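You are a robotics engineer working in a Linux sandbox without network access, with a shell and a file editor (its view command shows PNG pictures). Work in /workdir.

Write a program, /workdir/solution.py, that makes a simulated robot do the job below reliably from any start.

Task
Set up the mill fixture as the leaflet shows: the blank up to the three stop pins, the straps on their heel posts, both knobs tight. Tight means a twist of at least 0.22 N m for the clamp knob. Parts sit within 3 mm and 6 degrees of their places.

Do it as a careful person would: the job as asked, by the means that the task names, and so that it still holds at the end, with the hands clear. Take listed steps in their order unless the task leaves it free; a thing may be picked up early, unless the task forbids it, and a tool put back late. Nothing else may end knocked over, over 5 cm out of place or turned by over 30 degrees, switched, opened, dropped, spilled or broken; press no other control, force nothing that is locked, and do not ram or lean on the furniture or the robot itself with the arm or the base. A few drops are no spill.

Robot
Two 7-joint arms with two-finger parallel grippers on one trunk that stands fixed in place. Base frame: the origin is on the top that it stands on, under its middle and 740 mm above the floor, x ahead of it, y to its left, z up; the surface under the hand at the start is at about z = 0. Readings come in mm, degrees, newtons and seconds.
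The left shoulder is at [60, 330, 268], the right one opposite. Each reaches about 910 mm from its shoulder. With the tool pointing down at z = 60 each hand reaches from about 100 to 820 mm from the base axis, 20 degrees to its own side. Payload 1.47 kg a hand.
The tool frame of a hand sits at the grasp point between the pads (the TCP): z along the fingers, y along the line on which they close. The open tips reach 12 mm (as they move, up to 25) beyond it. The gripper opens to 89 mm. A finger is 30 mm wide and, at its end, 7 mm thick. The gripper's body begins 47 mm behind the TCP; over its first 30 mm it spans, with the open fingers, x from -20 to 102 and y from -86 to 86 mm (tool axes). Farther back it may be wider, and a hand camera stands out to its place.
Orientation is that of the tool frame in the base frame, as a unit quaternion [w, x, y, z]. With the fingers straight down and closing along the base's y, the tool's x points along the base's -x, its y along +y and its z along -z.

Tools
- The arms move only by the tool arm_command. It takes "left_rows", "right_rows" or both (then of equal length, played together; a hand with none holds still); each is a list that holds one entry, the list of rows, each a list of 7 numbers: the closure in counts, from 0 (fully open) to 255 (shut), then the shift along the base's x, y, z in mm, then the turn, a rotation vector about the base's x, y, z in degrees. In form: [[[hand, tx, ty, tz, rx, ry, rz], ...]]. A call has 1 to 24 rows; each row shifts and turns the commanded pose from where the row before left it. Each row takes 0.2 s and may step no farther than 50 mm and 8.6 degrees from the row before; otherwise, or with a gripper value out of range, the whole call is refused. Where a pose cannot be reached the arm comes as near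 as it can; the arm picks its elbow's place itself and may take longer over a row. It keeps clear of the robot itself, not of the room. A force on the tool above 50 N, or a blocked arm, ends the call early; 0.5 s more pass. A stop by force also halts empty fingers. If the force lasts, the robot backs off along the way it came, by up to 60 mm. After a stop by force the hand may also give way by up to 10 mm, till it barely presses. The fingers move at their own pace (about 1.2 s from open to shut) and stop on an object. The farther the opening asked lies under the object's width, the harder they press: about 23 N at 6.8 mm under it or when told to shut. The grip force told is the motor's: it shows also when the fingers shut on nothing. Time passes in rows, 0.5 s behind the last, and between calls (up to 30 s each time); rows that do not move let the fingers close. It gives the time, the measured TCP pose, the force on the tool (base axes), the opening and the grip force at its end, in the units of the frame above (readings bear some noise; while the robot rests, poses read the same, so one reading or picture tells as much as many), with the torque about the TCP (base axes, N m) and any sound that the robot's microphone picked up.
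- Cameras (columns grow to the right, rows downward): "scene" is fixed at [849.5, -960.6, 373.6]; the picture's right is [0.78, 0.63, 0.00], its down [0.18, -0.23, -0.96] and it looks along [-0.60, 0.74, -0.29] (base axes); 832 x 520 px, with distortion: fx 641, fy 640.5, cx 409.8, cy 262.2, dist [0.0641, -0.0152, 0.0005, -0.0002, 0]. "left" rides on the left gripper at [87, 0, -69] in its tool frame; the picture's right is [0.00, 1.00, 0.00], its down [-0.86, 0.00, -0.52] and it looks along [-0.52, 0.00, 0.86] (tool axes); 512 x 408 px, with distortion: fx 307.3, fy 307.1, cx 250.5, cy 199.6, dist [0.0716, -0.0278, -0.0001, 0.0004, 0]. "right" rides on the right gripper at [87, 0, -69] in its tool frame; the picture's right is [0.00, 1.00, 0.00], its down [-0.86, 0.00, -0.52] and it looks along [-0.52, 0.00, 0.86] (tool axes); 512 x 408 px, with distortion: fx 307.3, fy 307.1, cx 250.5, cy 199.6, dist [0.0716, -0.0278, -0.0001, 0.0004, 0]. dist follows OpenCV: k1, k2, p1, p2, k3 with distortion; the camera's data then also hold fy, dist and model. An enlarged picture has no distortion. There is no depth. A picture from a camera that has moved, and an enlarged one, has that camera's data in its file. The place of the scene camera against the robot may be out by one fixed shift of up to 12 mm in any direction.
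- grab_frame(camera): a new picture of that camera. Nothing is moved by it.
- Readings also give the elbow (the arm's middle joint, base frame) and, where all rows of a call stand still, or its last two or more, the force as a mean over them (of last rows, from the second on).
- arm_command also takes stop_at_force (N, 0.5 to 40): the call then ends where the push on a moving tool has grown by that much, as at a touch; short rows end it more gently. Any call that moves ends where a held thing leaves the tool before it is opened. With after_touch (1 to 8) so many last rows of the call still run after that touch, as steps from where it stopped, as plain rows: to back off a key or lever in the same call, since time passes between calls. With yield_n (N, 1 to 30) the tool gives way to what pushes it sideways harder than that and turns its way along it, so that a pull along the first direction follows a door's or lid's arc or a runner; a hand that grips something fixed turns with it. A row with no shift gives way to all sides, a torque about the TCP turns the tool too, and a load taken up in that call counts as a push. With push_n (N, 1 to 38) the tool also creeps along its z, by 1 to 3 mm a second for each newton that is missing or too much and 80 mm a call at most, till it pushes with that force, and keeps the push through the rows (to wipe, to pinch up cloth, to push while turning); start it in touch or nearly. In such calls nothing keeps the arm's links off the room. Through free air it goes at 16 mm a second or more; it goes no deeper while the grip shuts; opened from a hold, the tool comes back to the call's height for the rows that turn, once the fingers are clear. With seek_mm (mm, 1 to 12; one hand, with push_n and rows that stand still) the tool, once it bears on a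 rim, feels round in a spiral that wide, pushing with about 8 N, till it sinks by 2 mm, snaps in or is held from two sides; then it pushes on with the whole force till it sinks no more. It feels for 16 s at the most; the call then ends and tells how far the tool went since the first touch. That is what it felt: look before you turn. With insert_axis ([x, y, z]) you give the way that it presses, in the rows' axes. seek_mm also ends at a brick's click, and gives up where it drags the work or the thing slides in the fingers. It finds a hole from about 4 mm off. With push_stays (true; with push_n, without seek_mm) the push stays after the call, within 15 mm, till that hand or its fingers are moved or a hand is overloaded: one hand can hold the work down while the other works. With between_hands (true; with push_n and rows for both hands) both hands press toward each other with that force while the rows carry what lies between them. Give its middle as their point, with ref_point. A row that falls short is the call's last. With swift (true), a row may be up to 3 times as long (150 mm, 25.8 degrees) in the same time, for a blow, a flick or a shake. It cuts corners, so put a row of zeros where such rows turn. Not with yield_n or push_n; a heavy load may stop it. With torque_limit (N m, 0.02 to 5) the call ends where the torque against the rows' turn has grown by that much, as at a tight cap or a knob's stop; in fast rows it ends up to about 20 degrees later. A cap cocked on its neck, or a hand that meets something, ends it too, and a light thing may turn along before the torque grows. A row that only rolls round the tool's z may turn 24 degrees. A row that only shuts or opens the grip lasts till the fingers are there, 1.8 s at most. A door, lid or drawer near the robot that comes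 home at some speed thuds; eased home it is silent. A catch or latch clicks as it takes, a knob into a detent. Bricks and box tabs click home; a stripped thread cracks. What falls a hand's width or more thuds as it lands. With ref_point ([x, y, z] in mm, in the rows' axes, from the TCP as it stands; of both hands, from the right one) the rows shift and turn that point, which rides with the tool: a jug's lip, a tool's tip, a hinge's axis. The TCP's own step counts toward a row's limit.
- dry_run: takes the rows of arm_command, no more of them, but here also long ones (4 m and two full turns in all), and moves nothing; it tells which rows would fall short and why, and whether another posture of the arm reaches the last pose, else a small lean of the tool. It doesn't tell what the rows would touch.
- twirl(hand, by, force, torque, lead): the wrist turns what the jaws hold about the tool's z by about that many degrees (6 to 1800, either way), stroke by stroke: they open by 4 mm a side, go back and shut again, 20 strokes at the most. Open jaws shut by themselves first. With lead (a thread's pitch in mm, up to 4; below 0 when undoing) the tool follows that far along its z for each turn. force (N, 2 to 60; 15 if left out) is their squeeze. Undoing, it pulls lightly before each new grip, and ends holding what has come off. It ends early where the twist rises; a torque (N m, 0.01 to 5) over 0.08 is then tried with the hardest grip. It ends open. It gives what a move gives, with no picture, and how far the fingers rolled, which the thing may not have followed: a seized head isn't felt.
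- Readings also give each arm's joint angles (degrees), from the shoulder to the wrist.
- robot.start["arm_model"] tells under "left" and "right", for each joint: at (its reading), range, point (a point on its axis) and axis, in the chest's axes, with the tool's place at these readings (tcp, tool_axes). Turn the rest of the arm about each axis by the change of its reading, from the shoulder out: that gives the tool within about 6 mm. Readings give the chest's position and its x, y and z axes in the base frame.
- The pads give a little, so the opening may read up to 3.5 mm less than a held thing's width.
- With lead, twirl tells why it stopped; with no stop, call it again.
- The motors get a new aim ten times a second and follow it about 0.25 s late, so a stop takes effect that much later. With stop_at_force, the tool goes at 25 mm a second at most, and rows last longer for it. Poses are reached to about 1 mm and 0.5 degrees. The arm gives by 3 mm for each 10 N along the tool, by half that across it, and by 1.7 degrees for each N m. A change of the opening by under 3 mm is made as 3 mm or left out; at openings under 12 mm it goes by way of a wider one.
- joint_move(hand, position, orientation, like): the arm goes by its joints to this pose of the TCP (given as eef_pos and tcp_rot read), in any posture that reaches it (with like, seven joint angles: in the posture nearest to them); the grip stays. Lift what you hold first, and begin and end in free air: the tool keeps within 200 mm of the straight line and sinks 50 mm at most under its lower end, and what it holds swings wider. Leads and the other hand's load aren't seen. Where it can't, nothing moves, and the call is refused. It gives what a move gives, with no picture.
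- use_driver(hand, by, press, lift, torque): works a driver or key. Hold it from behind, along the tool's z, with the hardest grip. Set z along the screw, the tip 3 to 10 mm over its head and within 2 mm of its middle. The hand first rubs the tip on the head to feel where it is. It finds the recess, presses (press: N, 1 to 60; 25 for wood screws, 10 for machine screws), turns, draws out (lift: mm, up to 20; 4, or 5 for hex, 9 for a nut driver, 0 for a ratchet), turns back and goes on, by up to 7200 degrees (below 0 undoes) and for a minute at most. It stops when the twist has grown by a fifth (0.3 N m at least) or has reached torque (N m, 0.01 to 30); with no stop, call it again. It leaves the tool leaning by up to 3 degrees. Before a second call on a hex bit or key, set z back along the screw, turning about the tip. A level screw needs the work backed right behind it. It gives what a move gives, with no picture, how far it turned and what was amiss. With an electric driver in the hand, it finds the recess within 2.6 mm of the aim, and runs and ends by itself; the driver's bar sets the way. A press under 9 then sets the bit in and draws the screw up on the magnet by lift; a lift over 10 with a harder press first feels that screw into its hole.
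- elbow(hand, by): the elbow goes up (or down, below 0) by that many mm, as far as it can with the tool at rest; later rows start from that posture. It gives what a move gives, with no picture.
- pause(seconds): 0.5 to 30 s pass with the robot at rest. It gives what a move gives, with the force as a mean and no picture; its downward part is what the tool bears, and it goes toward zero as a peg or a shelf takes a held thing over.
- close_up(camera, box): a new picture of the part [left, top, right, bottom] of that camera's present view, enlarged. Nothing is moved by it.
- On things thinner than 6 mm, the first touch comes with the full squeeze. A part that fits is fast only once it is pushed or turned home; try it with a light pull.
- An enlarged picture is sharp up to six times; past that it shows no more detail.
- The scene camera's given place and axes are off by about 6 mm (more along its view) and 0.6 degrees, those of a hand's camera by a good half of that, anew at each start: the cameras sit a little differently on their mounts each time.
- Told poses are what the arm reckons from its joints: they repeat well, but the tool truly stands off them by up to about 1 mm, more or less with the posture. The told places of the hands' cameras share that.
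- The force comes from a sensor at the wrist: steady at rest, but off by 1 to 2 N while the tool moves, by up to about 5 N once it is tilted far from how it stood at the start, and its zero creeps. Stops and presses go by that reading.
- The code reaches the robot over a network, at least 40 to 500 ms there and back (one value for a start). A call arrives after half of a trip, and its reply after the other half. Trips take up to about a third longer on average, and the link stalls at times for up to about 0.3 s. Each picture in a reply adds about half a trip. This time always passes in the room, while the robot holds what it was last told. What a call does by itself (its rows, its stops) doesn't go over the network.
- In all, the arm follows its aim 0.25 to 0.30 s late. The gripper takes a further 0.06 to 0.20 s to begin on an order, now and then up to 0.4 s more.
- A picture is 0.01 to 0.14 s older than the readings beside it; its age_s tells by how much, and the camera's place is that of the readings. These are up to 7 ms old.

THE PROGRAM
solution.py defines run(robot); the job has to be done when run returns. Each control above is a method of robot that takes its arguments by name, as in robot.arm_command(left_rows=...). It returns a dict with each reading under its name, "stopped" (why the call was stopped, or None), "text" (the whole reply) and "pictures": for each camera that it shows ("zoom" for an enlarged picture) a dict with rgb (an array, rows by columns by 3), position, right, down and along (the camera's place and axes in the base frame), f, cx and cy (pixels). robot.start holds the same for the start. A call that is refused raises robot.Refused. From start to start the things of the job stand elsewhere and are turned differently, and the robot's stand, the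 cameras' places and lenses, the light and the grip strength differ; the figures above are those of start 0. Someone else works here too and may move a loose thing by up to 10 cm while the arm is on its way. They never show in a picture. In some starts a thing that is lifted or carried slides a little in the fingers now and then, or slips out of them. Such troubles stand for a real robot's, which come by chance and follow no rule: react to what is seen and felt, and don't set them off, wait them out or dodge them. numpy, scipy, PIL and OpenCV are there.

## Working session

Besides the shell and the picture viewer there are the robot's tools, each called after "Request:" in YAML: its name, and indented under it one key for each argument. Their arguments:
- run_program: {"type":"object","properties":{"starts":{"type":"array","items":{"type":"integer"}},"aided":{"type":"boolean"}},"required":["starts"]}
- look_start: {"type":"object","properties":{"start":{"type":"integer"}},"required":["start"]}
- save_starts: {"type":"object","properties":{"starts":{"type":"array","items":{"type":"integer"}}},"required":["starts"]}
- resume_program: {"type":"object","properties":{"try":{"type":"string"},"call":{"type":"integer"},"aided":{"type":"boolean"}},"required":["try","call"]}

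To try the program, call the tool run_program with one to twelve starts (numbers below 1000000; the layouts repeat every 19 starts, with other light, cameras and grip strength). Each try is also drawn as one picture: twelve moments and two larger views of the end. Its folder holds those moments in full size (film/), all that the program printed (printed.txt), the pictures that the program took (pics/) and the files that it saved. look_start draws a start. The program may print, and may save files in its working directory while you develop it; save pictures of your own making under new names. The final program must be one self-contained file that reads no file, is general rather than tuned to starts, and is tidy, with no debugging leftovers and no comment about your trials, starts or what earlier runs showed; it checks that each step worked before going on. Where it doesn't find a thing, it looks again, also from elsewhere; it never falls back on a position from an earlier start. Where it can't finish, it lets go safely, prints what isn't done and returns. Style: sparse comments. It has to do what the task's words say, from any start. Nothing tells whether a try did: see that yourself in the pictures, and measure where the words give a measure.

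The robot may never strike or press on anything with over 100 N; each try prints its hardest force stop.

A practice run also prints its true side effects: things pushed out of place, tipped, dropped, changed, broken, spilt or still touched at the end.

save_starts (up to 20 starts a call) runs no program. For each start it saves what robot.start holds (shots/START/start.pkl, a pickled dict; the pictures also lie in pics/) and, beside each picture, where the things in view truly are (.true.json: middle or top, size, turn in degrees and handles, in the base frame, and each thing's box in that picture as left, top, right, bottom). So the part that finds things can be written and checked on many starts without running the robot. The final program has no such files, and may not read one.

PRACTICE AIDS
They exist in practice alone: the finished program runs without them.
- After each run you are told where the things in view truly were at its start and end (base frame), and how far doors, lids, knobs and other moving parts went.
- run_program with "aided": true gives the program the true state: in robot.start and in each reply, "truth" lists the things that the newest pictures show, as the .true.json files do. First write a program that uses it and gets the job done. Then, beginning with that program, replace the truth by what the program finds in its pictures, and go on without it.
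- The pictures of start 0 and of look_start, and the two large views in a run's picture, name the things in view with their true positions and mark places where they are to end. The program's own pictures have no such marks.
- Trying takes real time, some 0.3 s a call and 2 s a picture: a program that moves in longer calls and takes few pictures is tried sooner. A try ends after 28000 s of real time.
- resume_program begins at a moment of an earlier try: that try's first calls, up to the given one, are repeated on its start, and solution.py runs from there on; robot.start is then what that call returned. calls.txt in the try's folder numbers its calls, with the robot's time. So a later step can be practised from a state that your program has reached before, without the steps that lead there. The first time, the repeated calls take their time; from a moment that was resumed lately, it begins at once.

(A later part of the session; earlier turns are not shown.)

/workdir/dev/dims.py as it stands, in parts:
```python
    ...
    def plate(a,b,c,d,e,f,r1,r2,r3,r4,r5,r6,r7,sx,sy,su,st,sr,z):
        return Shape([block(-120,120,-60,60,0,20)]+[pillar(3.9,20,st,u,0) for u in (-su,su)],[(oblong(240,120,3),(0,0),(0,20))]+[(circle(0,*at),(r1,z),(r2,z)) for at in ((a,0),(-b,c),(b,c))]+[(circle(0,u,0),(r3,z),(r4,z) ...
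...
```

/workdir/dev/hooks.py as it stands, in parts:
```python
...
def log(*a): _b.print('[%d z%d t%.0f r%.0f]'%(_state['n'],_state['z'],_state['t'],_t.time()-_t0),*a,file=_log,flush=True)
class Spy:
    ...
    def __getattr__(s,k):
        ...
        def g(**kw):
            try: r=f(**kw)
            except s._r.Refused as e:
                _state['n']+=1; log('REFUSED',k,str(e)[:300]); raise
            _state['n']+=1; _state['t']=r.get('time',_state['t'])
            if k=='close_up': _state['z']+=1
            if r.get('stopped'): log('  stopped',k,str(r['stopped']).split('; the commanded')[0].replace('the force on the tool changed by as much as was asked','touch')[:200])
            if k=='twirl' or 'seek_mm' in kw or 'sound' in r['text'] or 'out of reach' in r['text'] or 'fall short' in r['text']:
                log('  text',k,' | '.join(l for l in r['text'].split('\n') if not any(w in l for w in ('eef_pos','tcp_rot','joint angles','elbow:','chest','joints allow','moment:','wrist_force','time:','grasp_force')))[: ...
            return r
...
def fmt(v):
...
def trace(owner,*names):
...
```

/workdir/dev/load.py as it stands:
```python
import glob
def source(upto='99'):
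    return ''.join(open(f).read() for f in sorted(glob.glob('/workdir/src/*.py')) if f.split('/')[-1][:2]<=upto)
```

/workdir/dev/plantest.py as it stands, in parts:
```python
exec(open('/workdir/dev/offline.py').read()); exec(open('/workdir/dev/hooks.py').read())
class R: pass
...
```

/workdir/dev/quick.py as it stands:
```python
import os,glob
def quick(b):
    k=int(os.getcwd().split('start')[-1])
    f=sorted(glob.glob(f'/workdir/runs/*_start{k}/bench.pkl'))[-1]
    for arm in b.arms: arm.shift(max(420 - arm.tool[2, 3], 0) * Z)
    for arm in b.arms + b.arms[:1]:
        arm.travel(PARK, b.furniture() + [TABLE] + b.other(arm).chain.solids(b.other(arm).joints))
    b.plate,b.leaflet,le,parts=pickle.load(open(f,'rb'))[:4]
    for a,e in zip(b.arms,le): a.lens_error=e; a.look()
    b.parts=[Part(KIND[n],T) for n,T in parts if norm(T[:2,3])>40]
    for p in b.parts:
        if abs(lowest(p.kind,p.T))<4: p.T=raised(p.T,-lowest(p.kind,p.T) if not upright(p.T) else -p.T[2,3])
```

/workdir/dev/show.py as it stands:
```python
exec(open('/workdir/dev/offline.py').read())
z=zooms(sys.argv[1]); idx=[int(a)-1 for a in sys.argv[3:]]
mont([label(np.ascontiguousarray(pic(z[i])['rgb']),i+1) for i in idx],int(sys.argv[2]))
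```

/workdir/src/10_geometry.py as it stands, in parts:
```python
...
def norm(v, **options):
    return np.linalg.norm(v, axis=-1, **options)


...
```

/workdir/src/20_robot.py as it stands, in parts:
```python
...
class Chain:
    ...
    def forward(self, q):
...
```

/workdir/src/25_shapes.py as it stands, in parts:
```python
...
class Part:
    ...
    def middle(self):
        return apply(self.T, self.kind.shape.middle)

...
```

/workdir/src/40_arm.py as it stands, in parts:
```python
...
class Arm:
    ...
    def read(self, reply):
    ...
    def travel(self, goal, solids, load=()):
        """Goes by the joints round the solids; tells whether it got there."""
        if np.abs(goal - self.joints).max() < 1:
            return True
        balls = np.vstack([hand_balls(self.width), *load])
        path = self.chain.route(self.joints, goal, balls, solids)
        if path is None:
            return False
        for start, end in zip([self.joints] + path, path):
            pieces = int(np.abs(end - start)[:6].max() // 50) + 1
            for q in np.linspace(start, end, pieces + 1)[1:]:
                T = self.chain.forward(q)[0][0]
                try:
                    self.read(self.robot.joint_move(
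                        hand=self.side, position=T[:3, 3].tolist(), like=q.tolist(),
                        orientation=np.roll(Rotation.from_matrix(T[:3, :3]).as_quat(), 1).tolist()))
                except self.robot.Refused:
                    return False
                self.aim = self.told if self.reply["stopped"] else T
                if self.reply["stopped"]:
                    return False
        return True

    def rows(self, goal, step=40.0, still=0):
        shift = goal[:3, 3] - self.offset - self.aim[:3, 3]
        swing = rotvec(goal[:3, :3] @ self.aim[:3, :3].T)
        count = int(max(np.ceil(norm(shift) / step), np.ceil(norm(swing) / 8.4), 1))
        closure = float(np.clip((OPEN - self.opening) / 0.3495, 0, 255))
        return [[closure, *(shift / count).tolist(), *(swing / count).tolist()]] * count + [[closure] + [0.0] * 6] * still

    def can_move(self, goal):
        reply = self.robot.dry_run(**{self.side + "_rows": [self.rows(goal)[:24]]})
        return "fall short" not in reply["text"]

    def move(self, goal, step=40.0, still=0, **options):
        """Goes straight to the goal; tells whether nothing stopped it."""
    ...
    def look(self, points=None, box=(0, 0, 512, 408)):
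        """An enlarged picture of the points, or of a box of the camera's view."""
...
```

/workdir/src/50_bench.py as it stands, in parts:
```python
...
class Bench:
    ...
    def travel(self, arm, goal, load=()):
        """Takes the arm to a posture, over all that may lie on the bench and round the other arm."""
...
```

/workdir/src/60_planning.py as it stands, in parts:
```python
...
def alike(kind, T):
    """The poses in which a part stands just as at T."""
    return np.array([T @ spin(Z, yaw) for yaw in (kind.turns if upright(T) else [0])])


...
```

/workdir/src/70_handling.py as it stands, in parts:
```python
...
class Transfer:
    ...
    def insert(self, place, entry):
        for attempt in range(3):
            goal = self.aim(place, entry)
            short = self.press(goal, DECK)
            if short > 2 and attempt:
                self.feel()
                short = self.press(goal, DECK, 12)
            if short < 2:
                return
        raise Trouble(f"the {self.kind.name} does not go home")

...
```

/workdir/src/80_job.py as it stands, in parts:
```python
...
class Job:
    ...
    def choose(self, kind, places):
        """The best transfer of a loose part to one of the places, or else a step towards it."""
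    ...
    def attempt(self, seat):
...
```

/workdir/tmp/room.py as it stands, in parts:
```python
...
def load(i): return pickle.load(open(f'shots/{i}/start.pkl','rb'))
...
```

```bash
cd /workdir; cut -c1-200 runs/011_start1/log.txt | grep -v -E "\] (take|regard|aim|refit)" | sed -E 's/z\(([^)]*)\)/(\1)/g; s/0\.00/0/g'
```

```text
[28 z6 t42 r34]    regard <0.0 -0.3 41.6 y30.1 (0 0.01 -1.00)> 0.6104372722783572 <0.0 -0.2 41.6 y30.1 (0 0.01 -1.00)> 0.607168202788729
[30 z7 t47 r38]    regard <0.1 -0.9 41.4 y30.3 (0 0.03 -1.00)> 0.45696460818010903 <0.5 -0.9 41.1 y30.2 (0 0.03 -1.00)> 0.47021980449568146
[36 z8 t56 r47]   stopped arm_command stopped in row 15 (left hand): touch
[36 z8 t56 r47] press <378.9 253.4 6.0 y-164.7 (0 0 1.00)> 20 -> 0.51
[38 z9 t58 r48] check stop pin 1 <-0.8 -0.2 0.4 y-0.0 (0.01 0 1.00)> 0.7028588053731899
[39 z9 t60 r49] attempt stop pin 1 -> True
[60 z13 t90 r73]    regard <0.6 0.1 41.1 y15.6 (0 -0.01 -1.00)> 0.5399907069660336 <0.4 0.1 41.4 y15.6 (-0 -0.01 -1.00)> 0.5474954650751062
[62 z14 t94 r77]    regard <0.7 0.1 41.0 y15.7 (0 -0.01 -1.00)> 0.5086077275149575 <0.3 0.1 41.3 y15.7 (0 -0.01 -1.00)> 0.543865564619841
[68 z15 t102 r84]   stopped arm_command stopped in row 7 (left hand): touch
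[68 z15 t102 r84] press <380.6 216.1 6.6 y-104.5 (0 0 1.00)> 20 -> 11.42
[70 z16 t104 r86]    regard <0.7 0.1 41.0 y15.8 (-0 -0.01 -1.00)> 0.5254174911789339 <0.4 0.0 41.3 y15.9 (-0 -0.01 -1.00)> 0.542049722307224
[76 z17 t111 r93]   stopped arm_command stopped in row 7 (left hand): touch
[76 z17 t111 r93] press <380.5 216.0 6.5 y-104.5 (0 0 1.00)> 20 -> 10.53
[77 z17 t118 r100]   stopped arm_command stopped in row 4 (left hand): it sank and bears again, or is held from two sides
[77 z17 t118 r100]   text arm_command left_mean force: [-1.98, 0.52, 7.17] | left_gripper_width: 14.0 | right_mean force: [0.05, 0.32, 0.0] | right_gripper_width: 88.7 | the left tool went since the f
[77 z17 t118 r100] feel -> None
[78 z17 t119 r101] press <380.5 216.0 6.5 y-104.5 (0 0 1.00)> 20 12 -> 0.13
[80 z18 t121 r103] check stop pin 2 <-0.0 -0.0 0.2 y0.0 (0.01 -0 1.00)> 0.7996018125622827
[81 z18 t123 r104] attempt stop pin 2 -> True
[102 z22 t151 r127]    regard <0.2 0.1 40.3 y0.6 (0.01 -0.01 -1.00)> 0.5757568125711944 <0.2 0.1 40.3 y0.6 (0.01 -0.01 -1.00)> 0.5966230287799936
[104 z23 t155 r131]    regard <0.1 0.1 40.3 y0.7 (0.01 -0.01 -1.00)> 0.5681266612864083 <0.1 0.1 40.3 y0.7 (0.01 -0.01 -1.00)> 0.5944743872972191
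[110 z24 t164 r139] press <349.4 185.2 6.3 y0.2 (0 0 1.00)> 20 -> 0.04
[112 z25 t166 r141] check stop pin 3 <0.4 -0.2 0.5 y-0.0 (0.01 0 1.00)> 0.8562972949798493
[113 z25 t168 r142] attempt stop pin 3 -> True
[134 z29 t198 r168]    regard <-0.6 -0.1 27.8 y180.0 (0 0 -1.00)> 0.7813748506798178 <-0.9 -0.1 28.3 y-179.9 (0.02 0.01 -1.00)> 0.8067367911249009
[136 z30 t202 r173]    regard <-0.6 -0.2 28.0 y179.9 (0.02 0 -1.00)> 0.8897642946957002 <-0.7 -0.1 28.1 y179.9 (0.02 0 -1.00)> 0.8769773135508088
[142 z31 t210 r181] press <334.0 226.9 19.0 y-134.8 (0 0 1.00)> 20 -> 0.26
[147 z31 t220 r188] True <3.3 -0.5 45.1 y179.8 (-0 -0 -1.00)>
[149 z32 t224 r193] True <3.1 19.9 43.8 y179.8 (-0 -0.01 -1.00)> [-2.8  3.6  0.4]
[151 z33 t226 r196] True <3.2 20.0 43.4 y179.8 (-0 -0.01 -1.00)> [-3.8  6.2  1.4]
[152 z33 t229 r200] True <-1.5 20.1 42.9 y180.0 (0 -0.01 -1.00)> [-5.8  2.6  1.6]
[154 z34 t230 r202] check blank <0.4 1.0 0.4 y0.1 (-0.01 -0.01 1.00)> 0.9017481074772586
[155 z34 t232 r203] attempt blank -> True
[175 z38 t262 r228]    regard <-0.3 -0.1 43.7 y15.2 (0 0 -1.00)> 0.5522268559656606 <-0.6 0.0 46.2 y15.3 (-0.08 -0 -1.00)> 0.5533091457598682
[177 z39 t266 r233]    regard <-0.1 -0.0 43.5 y15.4 (0 -0 -1.00)> 0.5382633903923795 <-0.3 -0.1 43.8 y15.4 (-0 -0 -1.00)> 0.5525838064266014
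[183 z40 t276 r241]   stopped arm_command stopped in row 15 (left hand): touch
[183 z40 t276 r241] press <410.0 284.6 6.1 y30.4 (0 0 1.00)> 20 -> 0.61
[185 z41 t277 r243] check heel post 1 <0.1 0.0 0.2 y-0.0 (0.01 0 1.00)> 0.7327808365648821
[186 z41 t279 r244] attempt heel post 1 -> True
[205 z45 t307 r266]    regard <0.1 -0.0 42.3 y0.2 (-0 -0 -1.00)> 0.5280651681982202 <-0.2 -0.1 42.7 y0.2 (-0.01 -0 -1.00)> 0.5658328766146564
[207 z46 t312 r270]    regard <0.3 0.1 42.1 y0.3 (-0 -0.01 -1.00)> 0.5308652462684815 <-0.0 0.0 42.6 y0.3 (-0.01 -0 -1.00)> 0.5487575878884013
[213 z47 t320 r277]   stopped arm_command stopped in row 7 (left hand): touch
[213 z47 t320 r277] press <281.3 155.6 5.9 y-134.5 (0 0 1.00)> 20 -> 11.50
[215 z48 t321 r279]    regard <0.4 -0.4 42.3 y0.4 (-0.01 0.01 -1.00)> 0.556567451130714 <-0.1 -0.1 42.6 y0.4 (-0.01 -0 -1.00)> 0.5470220314137184
[221 z49 t329 r287]   stopped arm_command stopped in row 6 (left hand): touch
[221 z49 t329 r287] press <281.2 155.6 6.0 y-134.6 (0 0 1.00)> 20 -> 11.93
[222 z49 t331 r290]   stopped arm_command stopped in row 4 (left hand): it sank and bears again, or is held from two sides
[222 z49 t331 r290]   text arm_command left_mean force: [-1.97, 0.25, 5.56] | left_gripper_width: 18.0 | right_mean force: [0.09, 0.37, -0.05] | right_gripper_width: 88.7 | the left tool went since th
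[222 z49 t331 r290] feel -> None
[223 z49 t332 r291] press <281.2 155.6 6.0 y-134.6 (0 0 1.00)> 20 12 -> 0.03
[225 z50 t334 r293] check heel post 2 <0.0 -0.1 0.5 y0.0 (0.01 -0 1.00)> 0.7670024332303645
[226 z50 t336 r294] attempt heel post 2 -> True
[250 z54 t372 r327]    regard <-1.9 -0.5 28.1 y-0.3 (0.02 -0 -1.00)> 0.7761584028196347 <-2.3 -0.6 28.4 y-0.4 (0.03 -0 -1.00)> 0.7772265269712717
[252 z55 t374 r331]    regard <-1.6 -0.5 27.8 y-0.3 (0.02 -0 -1.00)> 0.812984201919978 <-2.0 -0.6 28.2 y-0.3 (0.02 -0 -1.00)> 0.8085621503421425
[258 z56 t386 r343]   stopped arm_command stopped in row 23 (right hand): touch
[258 z56 t386 r343] press <391.3 266.5 44.6 y45.3 (0 0 1.00)> 20 -> -0.26
[260 z57 t387 r345] check strap 1 <-0.3 0.0 -1.1 y0.8 (0.02 -0 1.00)> 0.8369558743820369
[261 z57 t389 r345] attempt strap 1 -> True
[264 z57 t391 r348] REFUSED joint_move it found no way there; nothing moved
[264 z57 t391 r348] attempt strap 2 TROUBLE the arm found no way to the strap
```

```bash
cd /workdir; grep "text arm" runs/011_start1/log.txt | cut -c190-700; sed -n '69,80p;258,266p' runs/011_start1/calls.txt | cut -c1-330
```

```text
since the first touch: [-0.6, -1.2, 0.0] | stopped in row 4 (left hand): it sank and bears again, or is held from two sides; the commanded pose is now the measured one
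nt since the first touch: [-0.7, 0.1, -11.0] | stopped in row 4 (left hand): it sank and bears again, or is held from two sides; the commanded pose is now the measured one
69 103.5 s arm_command
70 103.6 s close_up
71 104.0 s close_up
72 105.4 s arm_command
73 106.7 s arm_command
74 107.9 s arm_command
75 109.2 s arm_command
76 111.3 s arm_command
77 118.5 s arm_command
78 119.4 s arm_command
79 120.7 s arm_command
80 120.8 s close_up
258 385.8 s arm_command
259 387.1 s arm_command
260 387.2 s close_up
261 388.6 s arm_command
262 389.6 s arm_command
263 391.3 s joint_move
```

```bash
cd /workdir; python3 dev/show.py runs/011_start1 4 15 17 18 47 49 32 33 34 55 56 57 50 && python3 -c "
import cv2; i=cv2.imread('/workdir/tmp/m.png'); cv2.imwrite('/workdir/tmp/m.png',cv2.resize(i,None,fx=.75,fy=.75,interpolation=cv2.INTER_AREA))"
```

```text
(no output)
```

View /workdir/tmp/m.png

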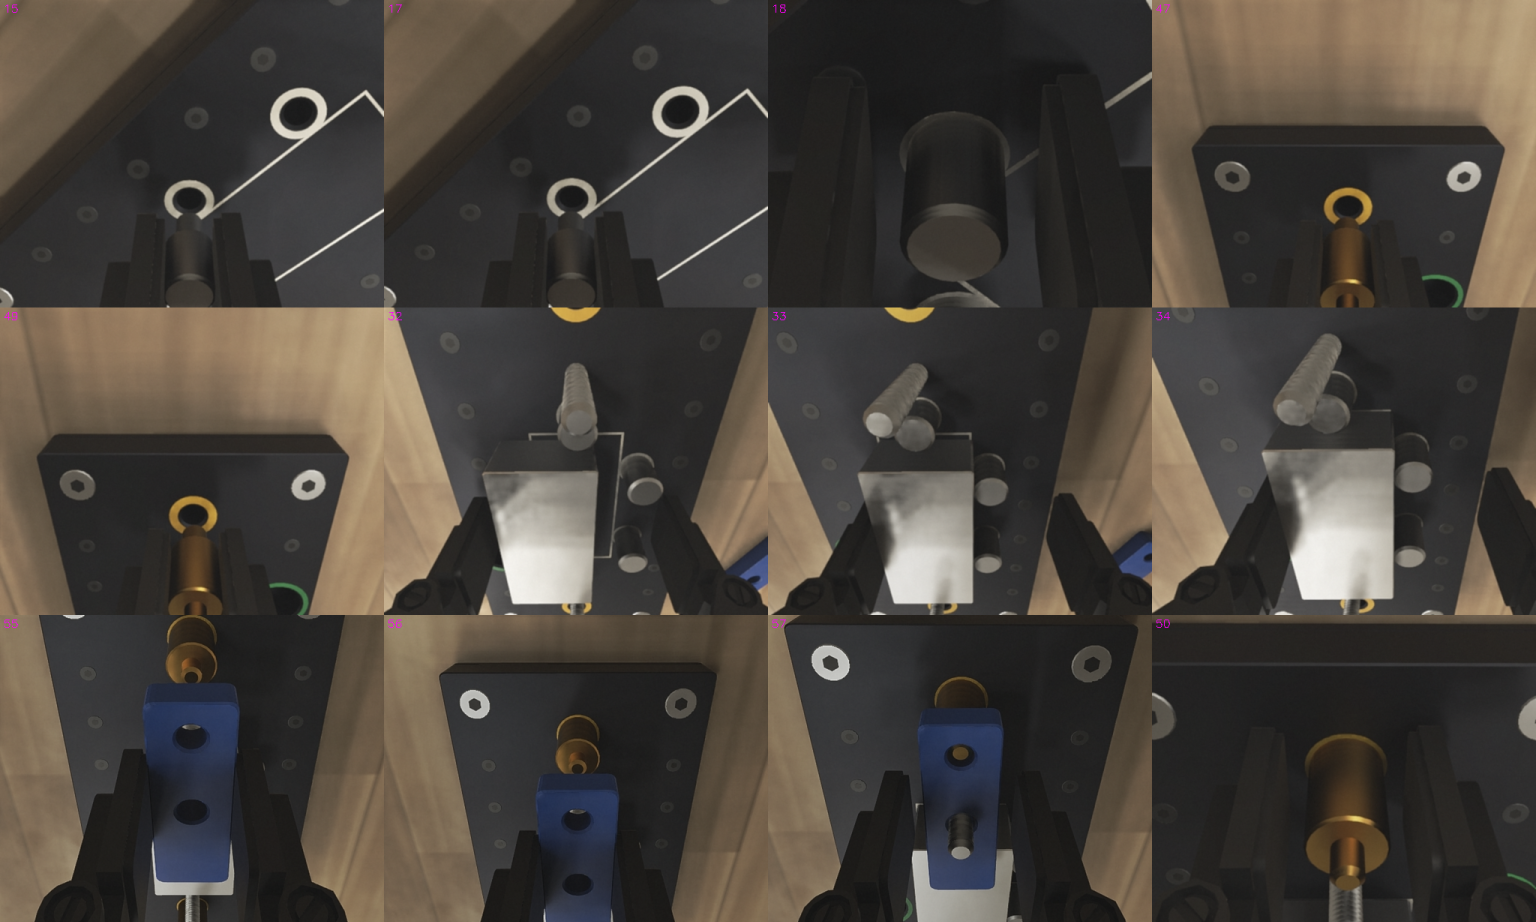

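```bash
cd /workdir; python3 - <<'E'
s=open('/workdir/dev/hooks.py').read()
s=s.replace("log('REFUSED',k,str(e)[:300]); raise","log('REFUSED',k,str(e)[:300],np.round(kw.get('position',0)),np.round(kw.get('like',0)),'from',_state.get('q')); raise")
s=s.replace("            if k=='close_up'","            if 'left_joint angles' in r: _state['q']=[np.round(r[a+'_joint angles']).astype(int).tolist() for a in ('left','right')]\n            if k=='close_up'")
open('/workdir/dev/hooks.py','w').write(s)
E
cat >> dev/quick.py <<'E'
def restore(b,done):
    k=int(os.getcwd().split('start')[-1].split('_')[0])
    f=sorted(glob.glob(f'/workdir/runs/*_start{k}/bench.pkl'))[-1]
    b.plate,b.leaflet,le,parts=pickle.load(open(f,'rb'))[:4]
    for a,e in zip(b.arms,le): a.lens_error=e; a.opening=a.width; a.look()
    b.parts=[Part(KIND[n],T) for n,T in parts if norm(T[:2,3])>40]
    for seat,at in zip(SEATS,done):
        p=min([p for p in b.parts if p.kind is seat.kind and not p.seat],key=lambda p:norm(p.middle[:2]-at) if at else 0)
        p.T=b.plate@seat.T; p.seat=seat
E
cat > solution.py <<'E'
import sys,pickle; sys.path.insert(0,'/workdir/dev')
import load; exec(load.source('80')); exec(open('/workdir/dev/hooks.py').read()); exec(open('/workdir/dev/quick.py').read())
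def run(robot):
    j=Job(Spy(robot)); b=j.bench; restore(b,[0]*6+[(379,78)])
    seat=SEATS[7]; plan=j.choose(seat.kind,alike(seat.kind,seat.T))
    arm=plan.arm; print(arm.side,fmt(plan.pick),plan.pick.posture,[a.joints for a in b.arms])
    print(b.travel(arm,plan.pick.posture),[a.joints for a in b.arms])
    goal=arm.chain.forward(plan.pick.posture)[0][0]
    print(robot.dry_run(**{arm.side+'_rows':[arm.rows(goal)[:24]]})['text'][:700])
E
```

```text
(no output)
```

Request:
resume_program:
  try: "011_start1"
  call: 261

```text
start 1: the program ran to its end; ended at 393 s after 5 calls; force stops 0; side effects: none; picture: runs/012_start1/film.png
truly, at the start (base frame, mm): stop pin middle [651.0, 370.0, 16.0], turned 120.0 degrees; stop pin middle [352.0, 547.0, 16.0], turned -52.0 degrees; stop pin middle [677.0, 387.0, 16.0], turned -129.0 degrees; heel post middle [598.0, 514.0, 23.0], turned 149.0 degrees; heel post middle [530.0, 231.0, 23.0], turned -37.0 degrees; aluminium blank middle [679.0, 273.0, 13.0], turned -65.0 degrees; strap clamp middle [379.0, 78.0, 5.0], turned 20.0 degrees; strap clamp middle [76.0, 92.0, 5.0], turned -133.0 degrees; height puck middle [566.0, 253.0, 19.0], turned 103.0 degrees; clamp knob middle [175.0, 43.0, 12.0], turned -74.0 degrees; clamp knob middle [88.0, -87.0, 12.0], turned -107.0 degrees; fixture leaflet middle [513.0, -23.0, 133.0], turned -133.0 degrees; pin rack middle [564.0, 369.0, 11.0], turned -135.0 degrees
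truly, at the end (base frame, mm): stop pin middle [349.0, 186.0, 23.0], turned 112.0 degrees; stop pin middle [379.0, 254.0, 23.0], turned 143.0 degrees; stop pin middle [380.0, 217.0, 23.0], turned 112.0 degrees; heel post middle [409.0, 285.0, 30.0], turned -180.0 degrees; heel post middle [281.0, 156.0, 30.0], turned -172.0 degrees; aluminium blank middle [345.0, 220.0, 33.0], turned 45.0 degrees; strap clamp middle [392.0, 267.0, 50.0], turned 46.0 degrees; strap clamp middle [76.0, 92.0, 5.0], turned -133.0 degrees; height puck middle [566.0, 253.0, 19.0], turned 103.0 degrees; clamp knob middle [175.0, 43.0, 12.0], turned -74.0 degrees; clamp knob middle [88.0, -87.0, 12.0], turned -107.0 degrees; fixture leaflet middle [513.0, -23.0, 133.0], turned -133.0 degrees
right st15<75.1 92.1 26.9 y47.1 z(-0.00 -0.00 -1.00)> [ 88.3  -0.9  -0.3 135.4  -0.   45.6  40.9] [array([-28.9, -49.9,  -0.3, 120. ,  -0.4, 109.9,   0.8]), array([60.5, 48.4,  1.2, 62.6, -1.7, 67.7, 16.3])]
True [array([-28.9, -49.9,  -0.3, 120. ,  -0.4, 109.9,   0.8]), array([ 79. ,  -0.9,   8.9, 135.3,   0.2,  45.7,  40.7])]
every row is in reach
```

```bash
cd /workdir; cat > solution.py <<'E'
import sys,pickle; sys.path.insert(0,'/workdir/dev')
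import load; exec(load.source('80')); exec(open('/workdir/dev/hooks.py').read()); exec(open('/workdir/dev/quick.py').read())
def run(robot):
    j=Job(Spy(robot)); b=j.bench; restore(b,[0]*6+[(379,78)])
    print([a.joints for a in b.arms])
    seat=SEATS[7]; plan=j.choose(seat.kind,alike(seat.kind,seat.T))
    arm=plan.arm; print(arm.side,fmt(plan.pick),plan.pick.posture)
    print(b.travel(arm,plan.pick.posture),[a.joints for a in b.arms])
E
```

```text
(no output)
```

Request:
resume_program:
  try: "011_start1"
  call: 263

```text
start 1: the program ran to its end; ended at 394 s after 3 calls; force stops 0; side effects: none; picture: runs/013_start1/film.png
truly, at the start (base frame, mm): stop pin middle [651.0, 370.0, 16.0], turned 120.0 degrees; stop pin middle [352.0, 547.0, 16.0], turned -52.0 degrees; stop pin middle [677.0, 387.0, 16.0], turned -129.0 degrees; heel post middle [598.0, 514.0, 23.0], turned 149.0 degrees; heel post middle [530.0, 231.0, 23.0], turned -37.0 degrees; aluminium blank middle [679.0, 273.0, 13.0], turned -65.0 degrees; strap clamp middle [379.0, 78.0, 5.0], turned 20.0 degrees; strap clamp middle [76.0, 92.0, 5.0], turned -133.0 degrees; height puck middle [566.0, 253.0, 19.0], turned 103.0 degrees; clamp knob middle [175.0, 43.0, 12.0], turned -74.0 degrees; clamp knob middle [88.0, -87.0, 12.0], turned -107.0 degrees; fixture leaflet middle [513.0, -23.0, 133.0], turned -133.0 degrees; pin rack middle [564.0, 369.0, 11.0], turned -135.0 degrees
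truly, at the end (base frame, mm): stop pin middle [349.0, 186.0, 23.0], turned 112.0 degrees; stop pin middle [379.0, 254.0, 23.0], turned 143.0 degrees; stop pin middle [380.0, 217.0, 23.0], turned 112.0 degrees; heel post middle [409.0, 285.0, 30.0], turned -180.0 degrees; heel post middle [281.0, 156.0, 30.0], turned -172.0 degrees; aluminium blank middle [345.0, 220.0, 33.0], turned 45.0 degrees; strap clamp middle [392.0, 267.0, 50.0], turned 46.0 degrees; strap clamp middle [76.0, 92.0, 5.0], turned -133.0 degrees; height puck middle [566.0, 253.0, 19.0], turned 103.0 degrees; clamp knob middle [175.0, 43.0, 12.0], turned -74.0 degrees; clamp knob middle [88.0, -87.0, 12.0], turned -107.0 degrees; fixture leaflet middle [513.0, -23.0, 133.0], turned -133.0 degrees
[array([-28.9, -49.9,  -0.3, 120. ,  -0.4, 109.9,   0.8]), array([72.8, 23.5,  2.3, 99.2, -1.9, 56.4, 29.5])]
right st15<75.1 92.1 26.9 y47.1 z(-0.00 -0.00 -1.00)> [ 88.3  -0.9  -0.3 135.4  -0.   45.6  40.9]
True [array([-28.9, -49.9,  -0.3, 120. ,  -0.4, 109.9,   0.8]), array([ 79.2,  -1.1,   8.8, 135.5,   0. ,  45.4,  40.9])]
```

```bash
cd /workdir; cat runs/013*/log.txt; ls runs/011_start1; grep -h REFUSED runs/00*/log.txt | sort | uniq -c | head
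```

```text
calls.txt
film
film.png
log.txt
pics
printed.txt
solution.py
      1 [30 z9 t42 r39] REFUSED joint_move it found no way there; nothing moved
      1 [31 z9 t45 r45] REFUSED joint_move it found no way there; nothing moved
      1 [31 z9 t46 r41] REFUSED joint_move it found no way there; nothing moved
      1 [83 z45 t128 r129] REFUSED joint_move it found no way there; nothing moved
```

```bash
cd /workdir; python3 - <<'E'
s=open('src/40_arm.py').read()
a=s.index("        for start, end in zip([self.joints] + path, path):"); b=s.index("    def rows(self")
s=s[:a]+'''        return all(self.swing(q) for start, end in zip([self.joints] + path, path)
                   for q in np.linspace(start, end, int(np.abs(end - start)[:6].max() // 50) + 2)[1:])

    def swing(self, q, splits=2):
        """One move by the joints; where that is refused, it goes by halves, and at last straight."""
        T = self.chain.forward(q)[0][0]
        try:
            self.read(self.robot.joint_move(
                hand=self.side, position=T[:3, 3].tolist(), like=q.tolist(),
                orientation=np.roll(Rotation.from_matrix(T[:3, :3]).as_quat(), 1).tolist()))
        except self.robot.Refused:
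            if splits:
                return self.swing((self.joints + q) / 2, splits - 1) and self.swing(q, splits - 1)
            return self.can_move(T) and self.move(T)
        self.aim = self.told if self.reply["stopped"] else T
        return not self.reply["stopped"]

'''+s[b:]
open('src/40_arm.py','w').write(s)
s=open('src/70_handling.py').read()
s=s.replace("if short > 2 and attempt:","if short > 2:")
open('src/70_handling.py','w').write(s)
E
cat > solution.py <<'E'
import sys,pickle; sys.path.insert(0,'/workdir/dev')
import load; exec(load.source('80')); exec(open('/workdir/dev/hooks.py').read()); exec(open('/workdir/dev/quick.py').read())
trace(Transfer,'press','feel'); trace(Job,'attempt')
def run(robot):
    j=Job(Spy(robot)); b=j.bench; restore(b,[0]*6+[(379,78)])
    for seat in SEATS[7:9]:
        while not j.attempt(seat): pass
E
cat > dev/lg.sh <<'E'
#!/bin/bash
cat /workdir/runs/$1*/log.txt | sed -E 's/z\(([^)]*)\)/(\1)/g; s/-?0\.00\b/0/g; s/(\.[0-9]{2})[0-9]{4,}/\1/g; s/ z[0-9]+ t[0-9]+ r[0-9]+\]/&/' 
E
chmod +x dev/lg.sh
```

```text
(no output)
```

Request:
resume_program:
  try: "011_start1"
  call: 263

```text
start 1: the program ran to its end; ended at 678 s after 72 calls; force stops 0; side effects: none; picture: runs/014_start1/film.png
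truly, at the start (base frame, mm): stop pin middle [651.0, 370.0, 16.0], turned 120.0 degrees; stop pin middle [352.0, 547.0, 16.0], turned -52.0 degrees; stop pin middle [677.0, 387.0, 16.0], turned -129.0 degrees; heel post middle [598.0, 514.0, 23.0], turned 149.0 degrees; heel post middle [530.0, 231.0, 23.0], turned -37.0 degrees; aluminium blank middle [679.0, 273.0, 13.0], turned -65.0 degrees; strap clamp middle [379.0, 78.0, 5.0], turned 20.0 degrees; strap clamp middle [76.0, 92.0, 5.0], turned -133.0 degrees; height puck middle [566.0, 253.0, 19.0], turned 103.0 degrees; clamp knob middle [175.0, 43.0, 12.0], turned -74.0 degrees; clamp knob middle [88.0, -87.0, 12.0], turned -107.0 degrees; fixture leaflet middle [513.0, -23.0, 133.0], turned -133.0 degrees; pin rack middle [564.0, 369.0, 11.0], turned -135.0 degrees
truly, at the end (base frame, mm): stop pin middle [349.0, 186.0, 23.0], turned 112.0 degrees; stop pin middle [379.0, 254.0, 23.0], turned 143.0 degrees; stop pin middle [380.0, 217.0, 23.0], turned 112.0 degrees; heel post middle [409.0, 285.0, 30.0], turned -180.0 degrees; heel post middle [281.0, 156.0, 30.0], turned -172.0 degrees; aluminium blank middle [345.0, 220.0, 33.0], turned 45.0 degrees; strap clamp middle [392.0, 267.0, 50.0], turned 46.0 degrees; strap clamp middle [299.0, 174.0, 50.0], turned -135.0 degrees; height puck middle [566.0, 253.0, 19.0], turned 103.0 degrees; clamp knob middle [300.0, 174.0, 66.0], turned -91.0 degrees; clamp knob middle [88.0, -87.0, 12.0], turned -107.0 degrees; fixture leaflet middle [513.0, -23.0, 133.0], turned -133.0 degrees; pin rack middle [564.0, 369.0, 11.0], turned -135.0 degrees
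```

```bash
cd /workdir; dev/lg.sh 014
```

```text
[21 z6 t417 r27]    regard <-1.1 -0.6 27.6 y179.8 (0.01 0 -1.00)> 0.76 <-2.0 -0.7 28.4 y179.6 (0.02 0 -1.00)> 0.78
[23 z7 t420 r31]    regard <-1.0 -0.5 27.4 y179.7 (0.01 0 -1.00)> 0.77 <-2.1 -0.6 28.6 y179.6 (0.03 0 -1.00)> 0.80
[29 z8 t431 r45] press <298.2 173.4 44.6 y-134.8 (0 0 1.00)> 20 -> 0.08
[31 z9 t433 r48] check strap 2 <-0.1 0.0 -0.6 y0.5 (-0.01 0 1.00)> 0.85
[32 z9 t435 r49] attempt strap 2 -> True
[51 z13 t461 r73]    regard <-1.9 -0.4 32.6 y-0.2 (0.01 -0.01 -1.00)> 0.62 <-1.9 -0.4 32.6 y-0.2 (0.01 -0.01 -1.00)> 0.62
[53 z14 t464 r76]    regard <-1.9 -0.4 32.6 y-0.3 (0.01 -0.01 -1.00)> 0.60 <-1.9 -0.3 32.6 y-0.3 (0.01 -0.01 -1.00)> 0.61
[59 z15 t472 r85]   stopped arm_command stopped in row 8 (right hand): touch
[59 z15 t472 r85] press <299.5 174.8 54.4 y81.2 (0 0 1.00)> 20 4 -> 7.95
[59 z15 t472 r85] knob short 7.95 <-1.8 -0.4 32.4 y0.0 (0 -0.01 -1.00)>
[60 z15 t538 r141]   text twirl left_mean force: [-0.13, -0.25, 0.28] | left_gripper_width: 27.5 | right_mean force: [0.06, 0.29, -0.12] | right_gripper_width: 53.3 | fingers rolled: 920.0 | strokes: 7
[60 z15 t538 r141] <63.2 1.6 92.7 y-9.9 (0 0 -1.00)> [ 0.1  0.3 -0.1] [-0.1  0.   0. ] [119.2  54.1 -71.2 101.4  55.9  68.4 175.4]
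[62 z16 t603 r195]   text twirl left_mean force: [-0.12, -0.32, 0.37] | left_gripper_width: 27.5 | right_mean force: [0.25, 0.32, -0.16] | right_gripper_width: 53.3 | fingers rolled: 880.0 | strokes: 6
[62 z16 t603 r195] <64.3 -0.6 90.7 y10.1 (-0.01 0.01 -1.00)> [ 0.2  0.3 -0.2] [-0.  0.  0.] [ 95.1  30.7 -34.4 105.2  21.3  50.4 175.5]
[64 z17 t650 r251]   stopped twirl the twist at the wrist rose to the torque asked for
[64 z17 t650 r251]   text twirl left_mean force: [-0.21, -0.24, 0.43] | left_gripper_width: 27.5 | right_mean force: [-0.06, 0.68, 0.07] | right_gripper_width: 52.7 | fingers rolled: 362.0 | strokes: 5 | stopped: the twist at the wrist rose to the torque asked for
[64 z17 t650 r251] <63.6 -0.9 90.5 y169.5 (-0.01 0.01 -1.00)> [-0.1  0.7  0.1] [-0.1  0.   0. ] [ 64.5  26.1   0.4 105.8  -0.9  47.8  30.7]
[66 z18 t662 r276]   stopped twirl the twist at the wrist rose to the torque asked for
[66 z18 t662 r276]   text twirl left_mean force: [-0.19, -0.26, 0.38] | left_gripper_width: 27.5 | right_mean force: [0.31, 0.33, -0.23] | right_gripper_width: 51.7 | fingers rolled: 1.0 | strokes: 2 | stopped: the twist at the wrist rose to the torque asked for
[66 z18 t662 r276] <63.3 -0.5 90.5 y169.3 (-0.01 0.01 -1.00)> [ 0.3  0.3 -0.2] [-0.1  0.1  0. ] [ 64.2  26.2   0.7 105.7  -1.   47.9  31. ]
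[68 z19 t676 r301]   stopped twirl the twist at the wrist rose to the torque asked for
[68 z19 t676 r301]   text twirl left_mean force: [-0.12, -0.2, 0.35] | left_gripper_width: 27.5 | right_mean force: [-0.13, 0.29, 0.0] | right_gripper_width: 51.7 | fingers rolled: 0.0 | strokes: 2 | stopped: the twist at the wrist rose to the torque asked for
[68 z19 t676 r301] <63.2 -0.1 90.2 y168.9 (-0.01 0.01 -1.00)> [-0.1  0.3  0. ] [-0.1 -0.   0. ] [ 63.8  26.3   1.  105.6  -1.1  47.9  31.4]
[71 z21 t677 r303] check knob 1 <-0.1 -0.6 -1.7 y-13.9 (-0.02 0.05 1.00)> 0.16
[72 z21 t678 r304] attempt knob 1 -> True
```

```bash
cd /workdir; cat > solution.py <<'E'
def run(robot):
    print(robot.start['arm_model']['right']['range'] if 'arm_model' in robot.start else 0)
    r=robot.grab_frame(camera='right')
    print([t for t in r['truth'] if 'knob' in t['name']])
    print(r['text'][:1500])
E
python3 dev/show.py runs/014_start1 3 14 15 16 17 18 21
```

```text
(no output)
```

Request:
resume_program:
  try: "014_start1"
  call: 335
  aided: true

```text
start 1: the program ran to its end; ended at 678 s after 1 calls; force stops 0; side effects: none; picture: runs/015_start1/film.png
truly, at the start (base frame, mm): stop pin middle [651.0, 370.0, 16.0], turned 120.0 degrees; stop pin middle [352.0, 547.0, 16.0], turned -52.0 degrees; stop pin middle [677.0, 387.0, 16.0], turned -129.0 degrees; heel post middle [598.0, 514.0, 23.0], turned 149.0 degrees; heel post middle [530.0, 231.0, 23.0], turned -37.0 degrees; aluminium blank middle [679.0, 273.0, 13.0], turned -65.0 degrees; strap clamp middle [379.0, 78.0, 5.0], turned 20.0 degrees; strap clamp middle [76.0, 92.0, 5.0], turned -133.0 degrees; height puck middle [566.0, 253.0, 19.0], turned 103.0 degrees; clamp knob middle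 [175.0, 43.0, 12.0], turned -74.0 degrees; clamp knob middle [88.0, -87.0, 12.0], turned -107.0 degrees; fixture leaflet middle [513.0, -23.0, 133.0], turned -133.0 degrees; pin rack middle [564.0, 369.0, 11.0], turned -135.0 degrees
truly, at the end (base frame, mm): stop pin middle [349.0, 186.0, 23.0], turned 112.0 degrees; stop pin middle [379.0, 254.0, 23.0], turned 143.0 degrees; stop pin middle [380.0, 217.0, 23.0], turned 112.0 degrees; heel post middle [409.0, 285.0, 30.0], turned -180.0 degrees; heel post middle [281.0, 156.0, 30.0], turned -172.0 degrees; aluminium blank middle [345.0, 220.0, 33.0], turned 45.0 degrees; strap clamp middle [392.0, 267.0, 50.0], turned 46.0 degrees; strap clamp middle [299.0, 174.0, 50.0], turned -135.0 degrees; height puck middle [566.0, 253.0, 19.0], turned 103.0 degrees; clamp knob middle [300.0, 174.0, 66.0], turned -91.0 degrees; clamp knob middle [88.0, -87.0, 12.0], turned -107.0 degrees; fixture leaflet middle [513.0, -23.0, 133.0], turned -133.0 degrees; pin rack middle [564.0, 369.0, 11.0], turned -135.0 degrees
[[-175.0, 175.0], [-116.0, 118.0], [-175.0, 175.0], [-3.0, 181.0], [-175.0, 175.0], [-95.0, 178.0], [-175.0, 175.0]]
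[{'name': 'clamp knob', 'centre': [300.0, 174.0, 66.0], 'size': [35.0, 36.0, 23.0], 'yaw': -91.0, 'tilt': 0, 'foot_top_z': [55.0, 78.0]}, {'name': 'clamp knob', 'centre': [88.0, -87.0, 12.0], 'size': [35.0, 36.0, 23.0], 'yaw': -107.0, 'tilt': 0, 'foot_top_z': [0.0, 23.0]}]
taken
```

View /workdir/tmp/m.png

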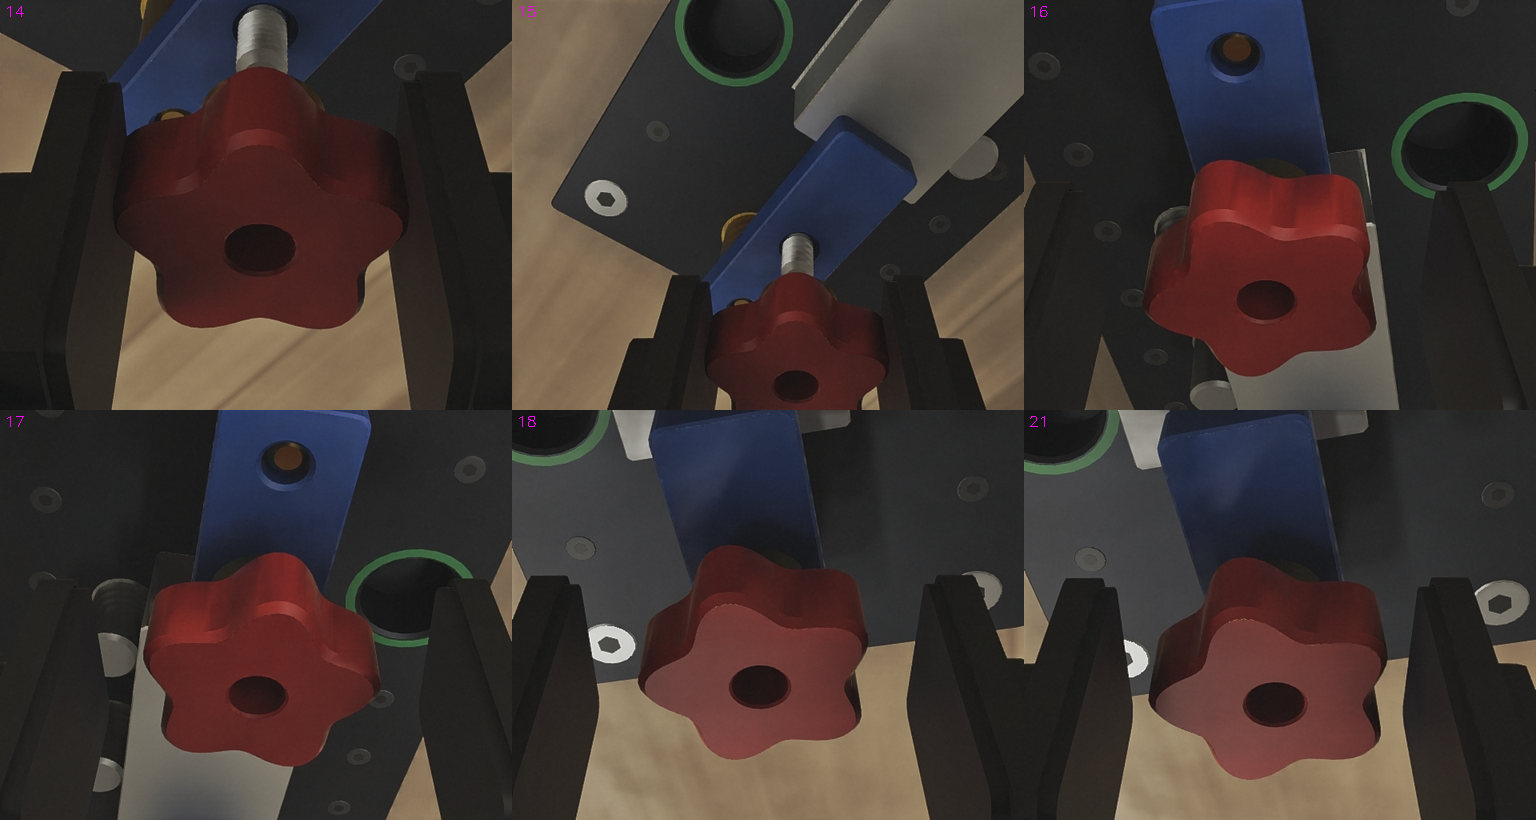

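```bash
cd /workdir; cat > solution.py <<'E'
import numpy as np
def run(robot):
    def go(rows,**k):
        r=robot.arm_command(right_rows=[rows],**k); return r
    go([[126,0,0,-25,0,0,0],[126,0,0,-13.5,0,0,0],[126]+[0]*6])
    r=go([[255]+[0]*6]); r=robot.pause(seconds=1); print(r['right_eef_pos'],r['right_gripper_width'],r['right_moment'],r['right_wrist_force'])
    out=[]
    for d in [-1]*5+[1]*14:
        r=go([[255,0,0,0,0,0,d],[255]+[0]*6,[255]+[0]*6]); out.append((r['right_joint angles'][6],r['right_moment'][2],r['right_gripper_width']))
        if abs(r['right_moment'][2])>0.45 and d<0: break
    print(out)
    r=robot.twirl(hand='right',by=60,lead=1.25,torque=0.32); print(r['text'][-420:])
E
```

```text
(no output)
```

Request:
resume_program:
  try: "014_start1"
  call: 335

```text
start 1: the program ran to its end; ended at 695 s after 9 calls; force stops 0; side effects: none; picture: runs/016_start1/film.png
truly, at the start (base frame, mm): stop pin middle [651.0, 370.0, 16.0], turned 120.0 degrees; stop pin middle [352.0, 547.0, 16.0], turned -52.0 degrees; stop pin middle [677.0, 387.0, 16.0], turned -129.0 degrees; heel post middle [598.0, 514.0, 23.0], turned 149.0 degrees; heel post middle [530.0, 231.0, 23.0], turned -37.0 degrees; aluminium blank middle [679.0, 273.0, 13.0], turned -65.0 degrees; strap clamp middle [379.0, 78.0, 5.0], turned 20.0 degrees; strap clamp middle [76.0, 92.0, 5.0], turned -133.0 degrees; height puck middle [566.0, 253.0, 19.0], turned 103.0 degrees; clamp knob middle [175.0, 43.0, 12.0], turned -74.0 degrees; clamp knob middle [88.0, -87.0, 12.0], turned -107.0 degrees; fixture leaflet middle [513.0, -23.0, 133.0], turned -133.0 degrees; pin rack middle [564.0, 369.0, 11.0], turned -135.0 degrees
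truly, at the end (base frame, mm): stop pin middle [349.0, 186.0, 23.0], turned 112.0 degrees; stop pin middle [379.0, 254.0, 23.0], turned 143.0 degrees; stop pin middle [380.0, 217.0, 23.0], turned 112.0 degrees; heel post middle [409.0, 285.0, 30.0], turned -180.0 degrees; heel post middle [281.0, 156.0, 30.0], turned -172.0 degrees; aluminium blank middle [345.0, 220.0, 33.0], turned 45.0 degrees; strap clamp middle [392.0, 267.0, 50.0], turned 46.0 degrees; strap clamp middle [299.0, 174.0, 50.0], turned -135.0 degrees; height puck middle [566.0, 253.0, 19.0], turned 103.0 degrees; clamp knob middle [300.0, 174.0, 66.0], turned -93.0 degrees; clamp knob middle [88.0, -87.0, 12.0], turned -107.0 degrees; fixture leaflet middle [513.0, -23.0, 133.0], turned -133.0 degrees; pin rack middle [564.0, 369.0, 11.0], turned -135.0 degrees
[299.7, 176.5, 89.7] 34.4 [0.11, 0.02, 0.09] [-0.2, 0.5, 0.3]
[(31.8, 0.39, 34.7), (32.6, 0.34, 34.7), (33.4, 0.34, 34.7), (34.4, 0.42, 34.7), (35.2, 0.49, 35.3)]
ot: [-0.002, 0.963, -0.268, 0.004]
right_wrist_force: [0.1, 0.4, -0.2]
right_mean force: [0.44, 1.85, -0.71]
right_moment: [-0.07, 0.01, 0.0]
right_gripper_width: 52.4
right_grasp_force: 0.1
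right_joint angles: [68.2, 25.9, -3.9, 106.4, 1.8, 47.5, 94.6]
right_elbow: [128.2, -168.9, 509.2]
chest position: [-0.1, 0.0, 268.0]
chest axes: [[1.0, 0.0, 0.0], [0.0, 1.0, 0.0], [0.0, 0.0, 1.0]]
fingers rolled: 60.0
strokes: 1
```

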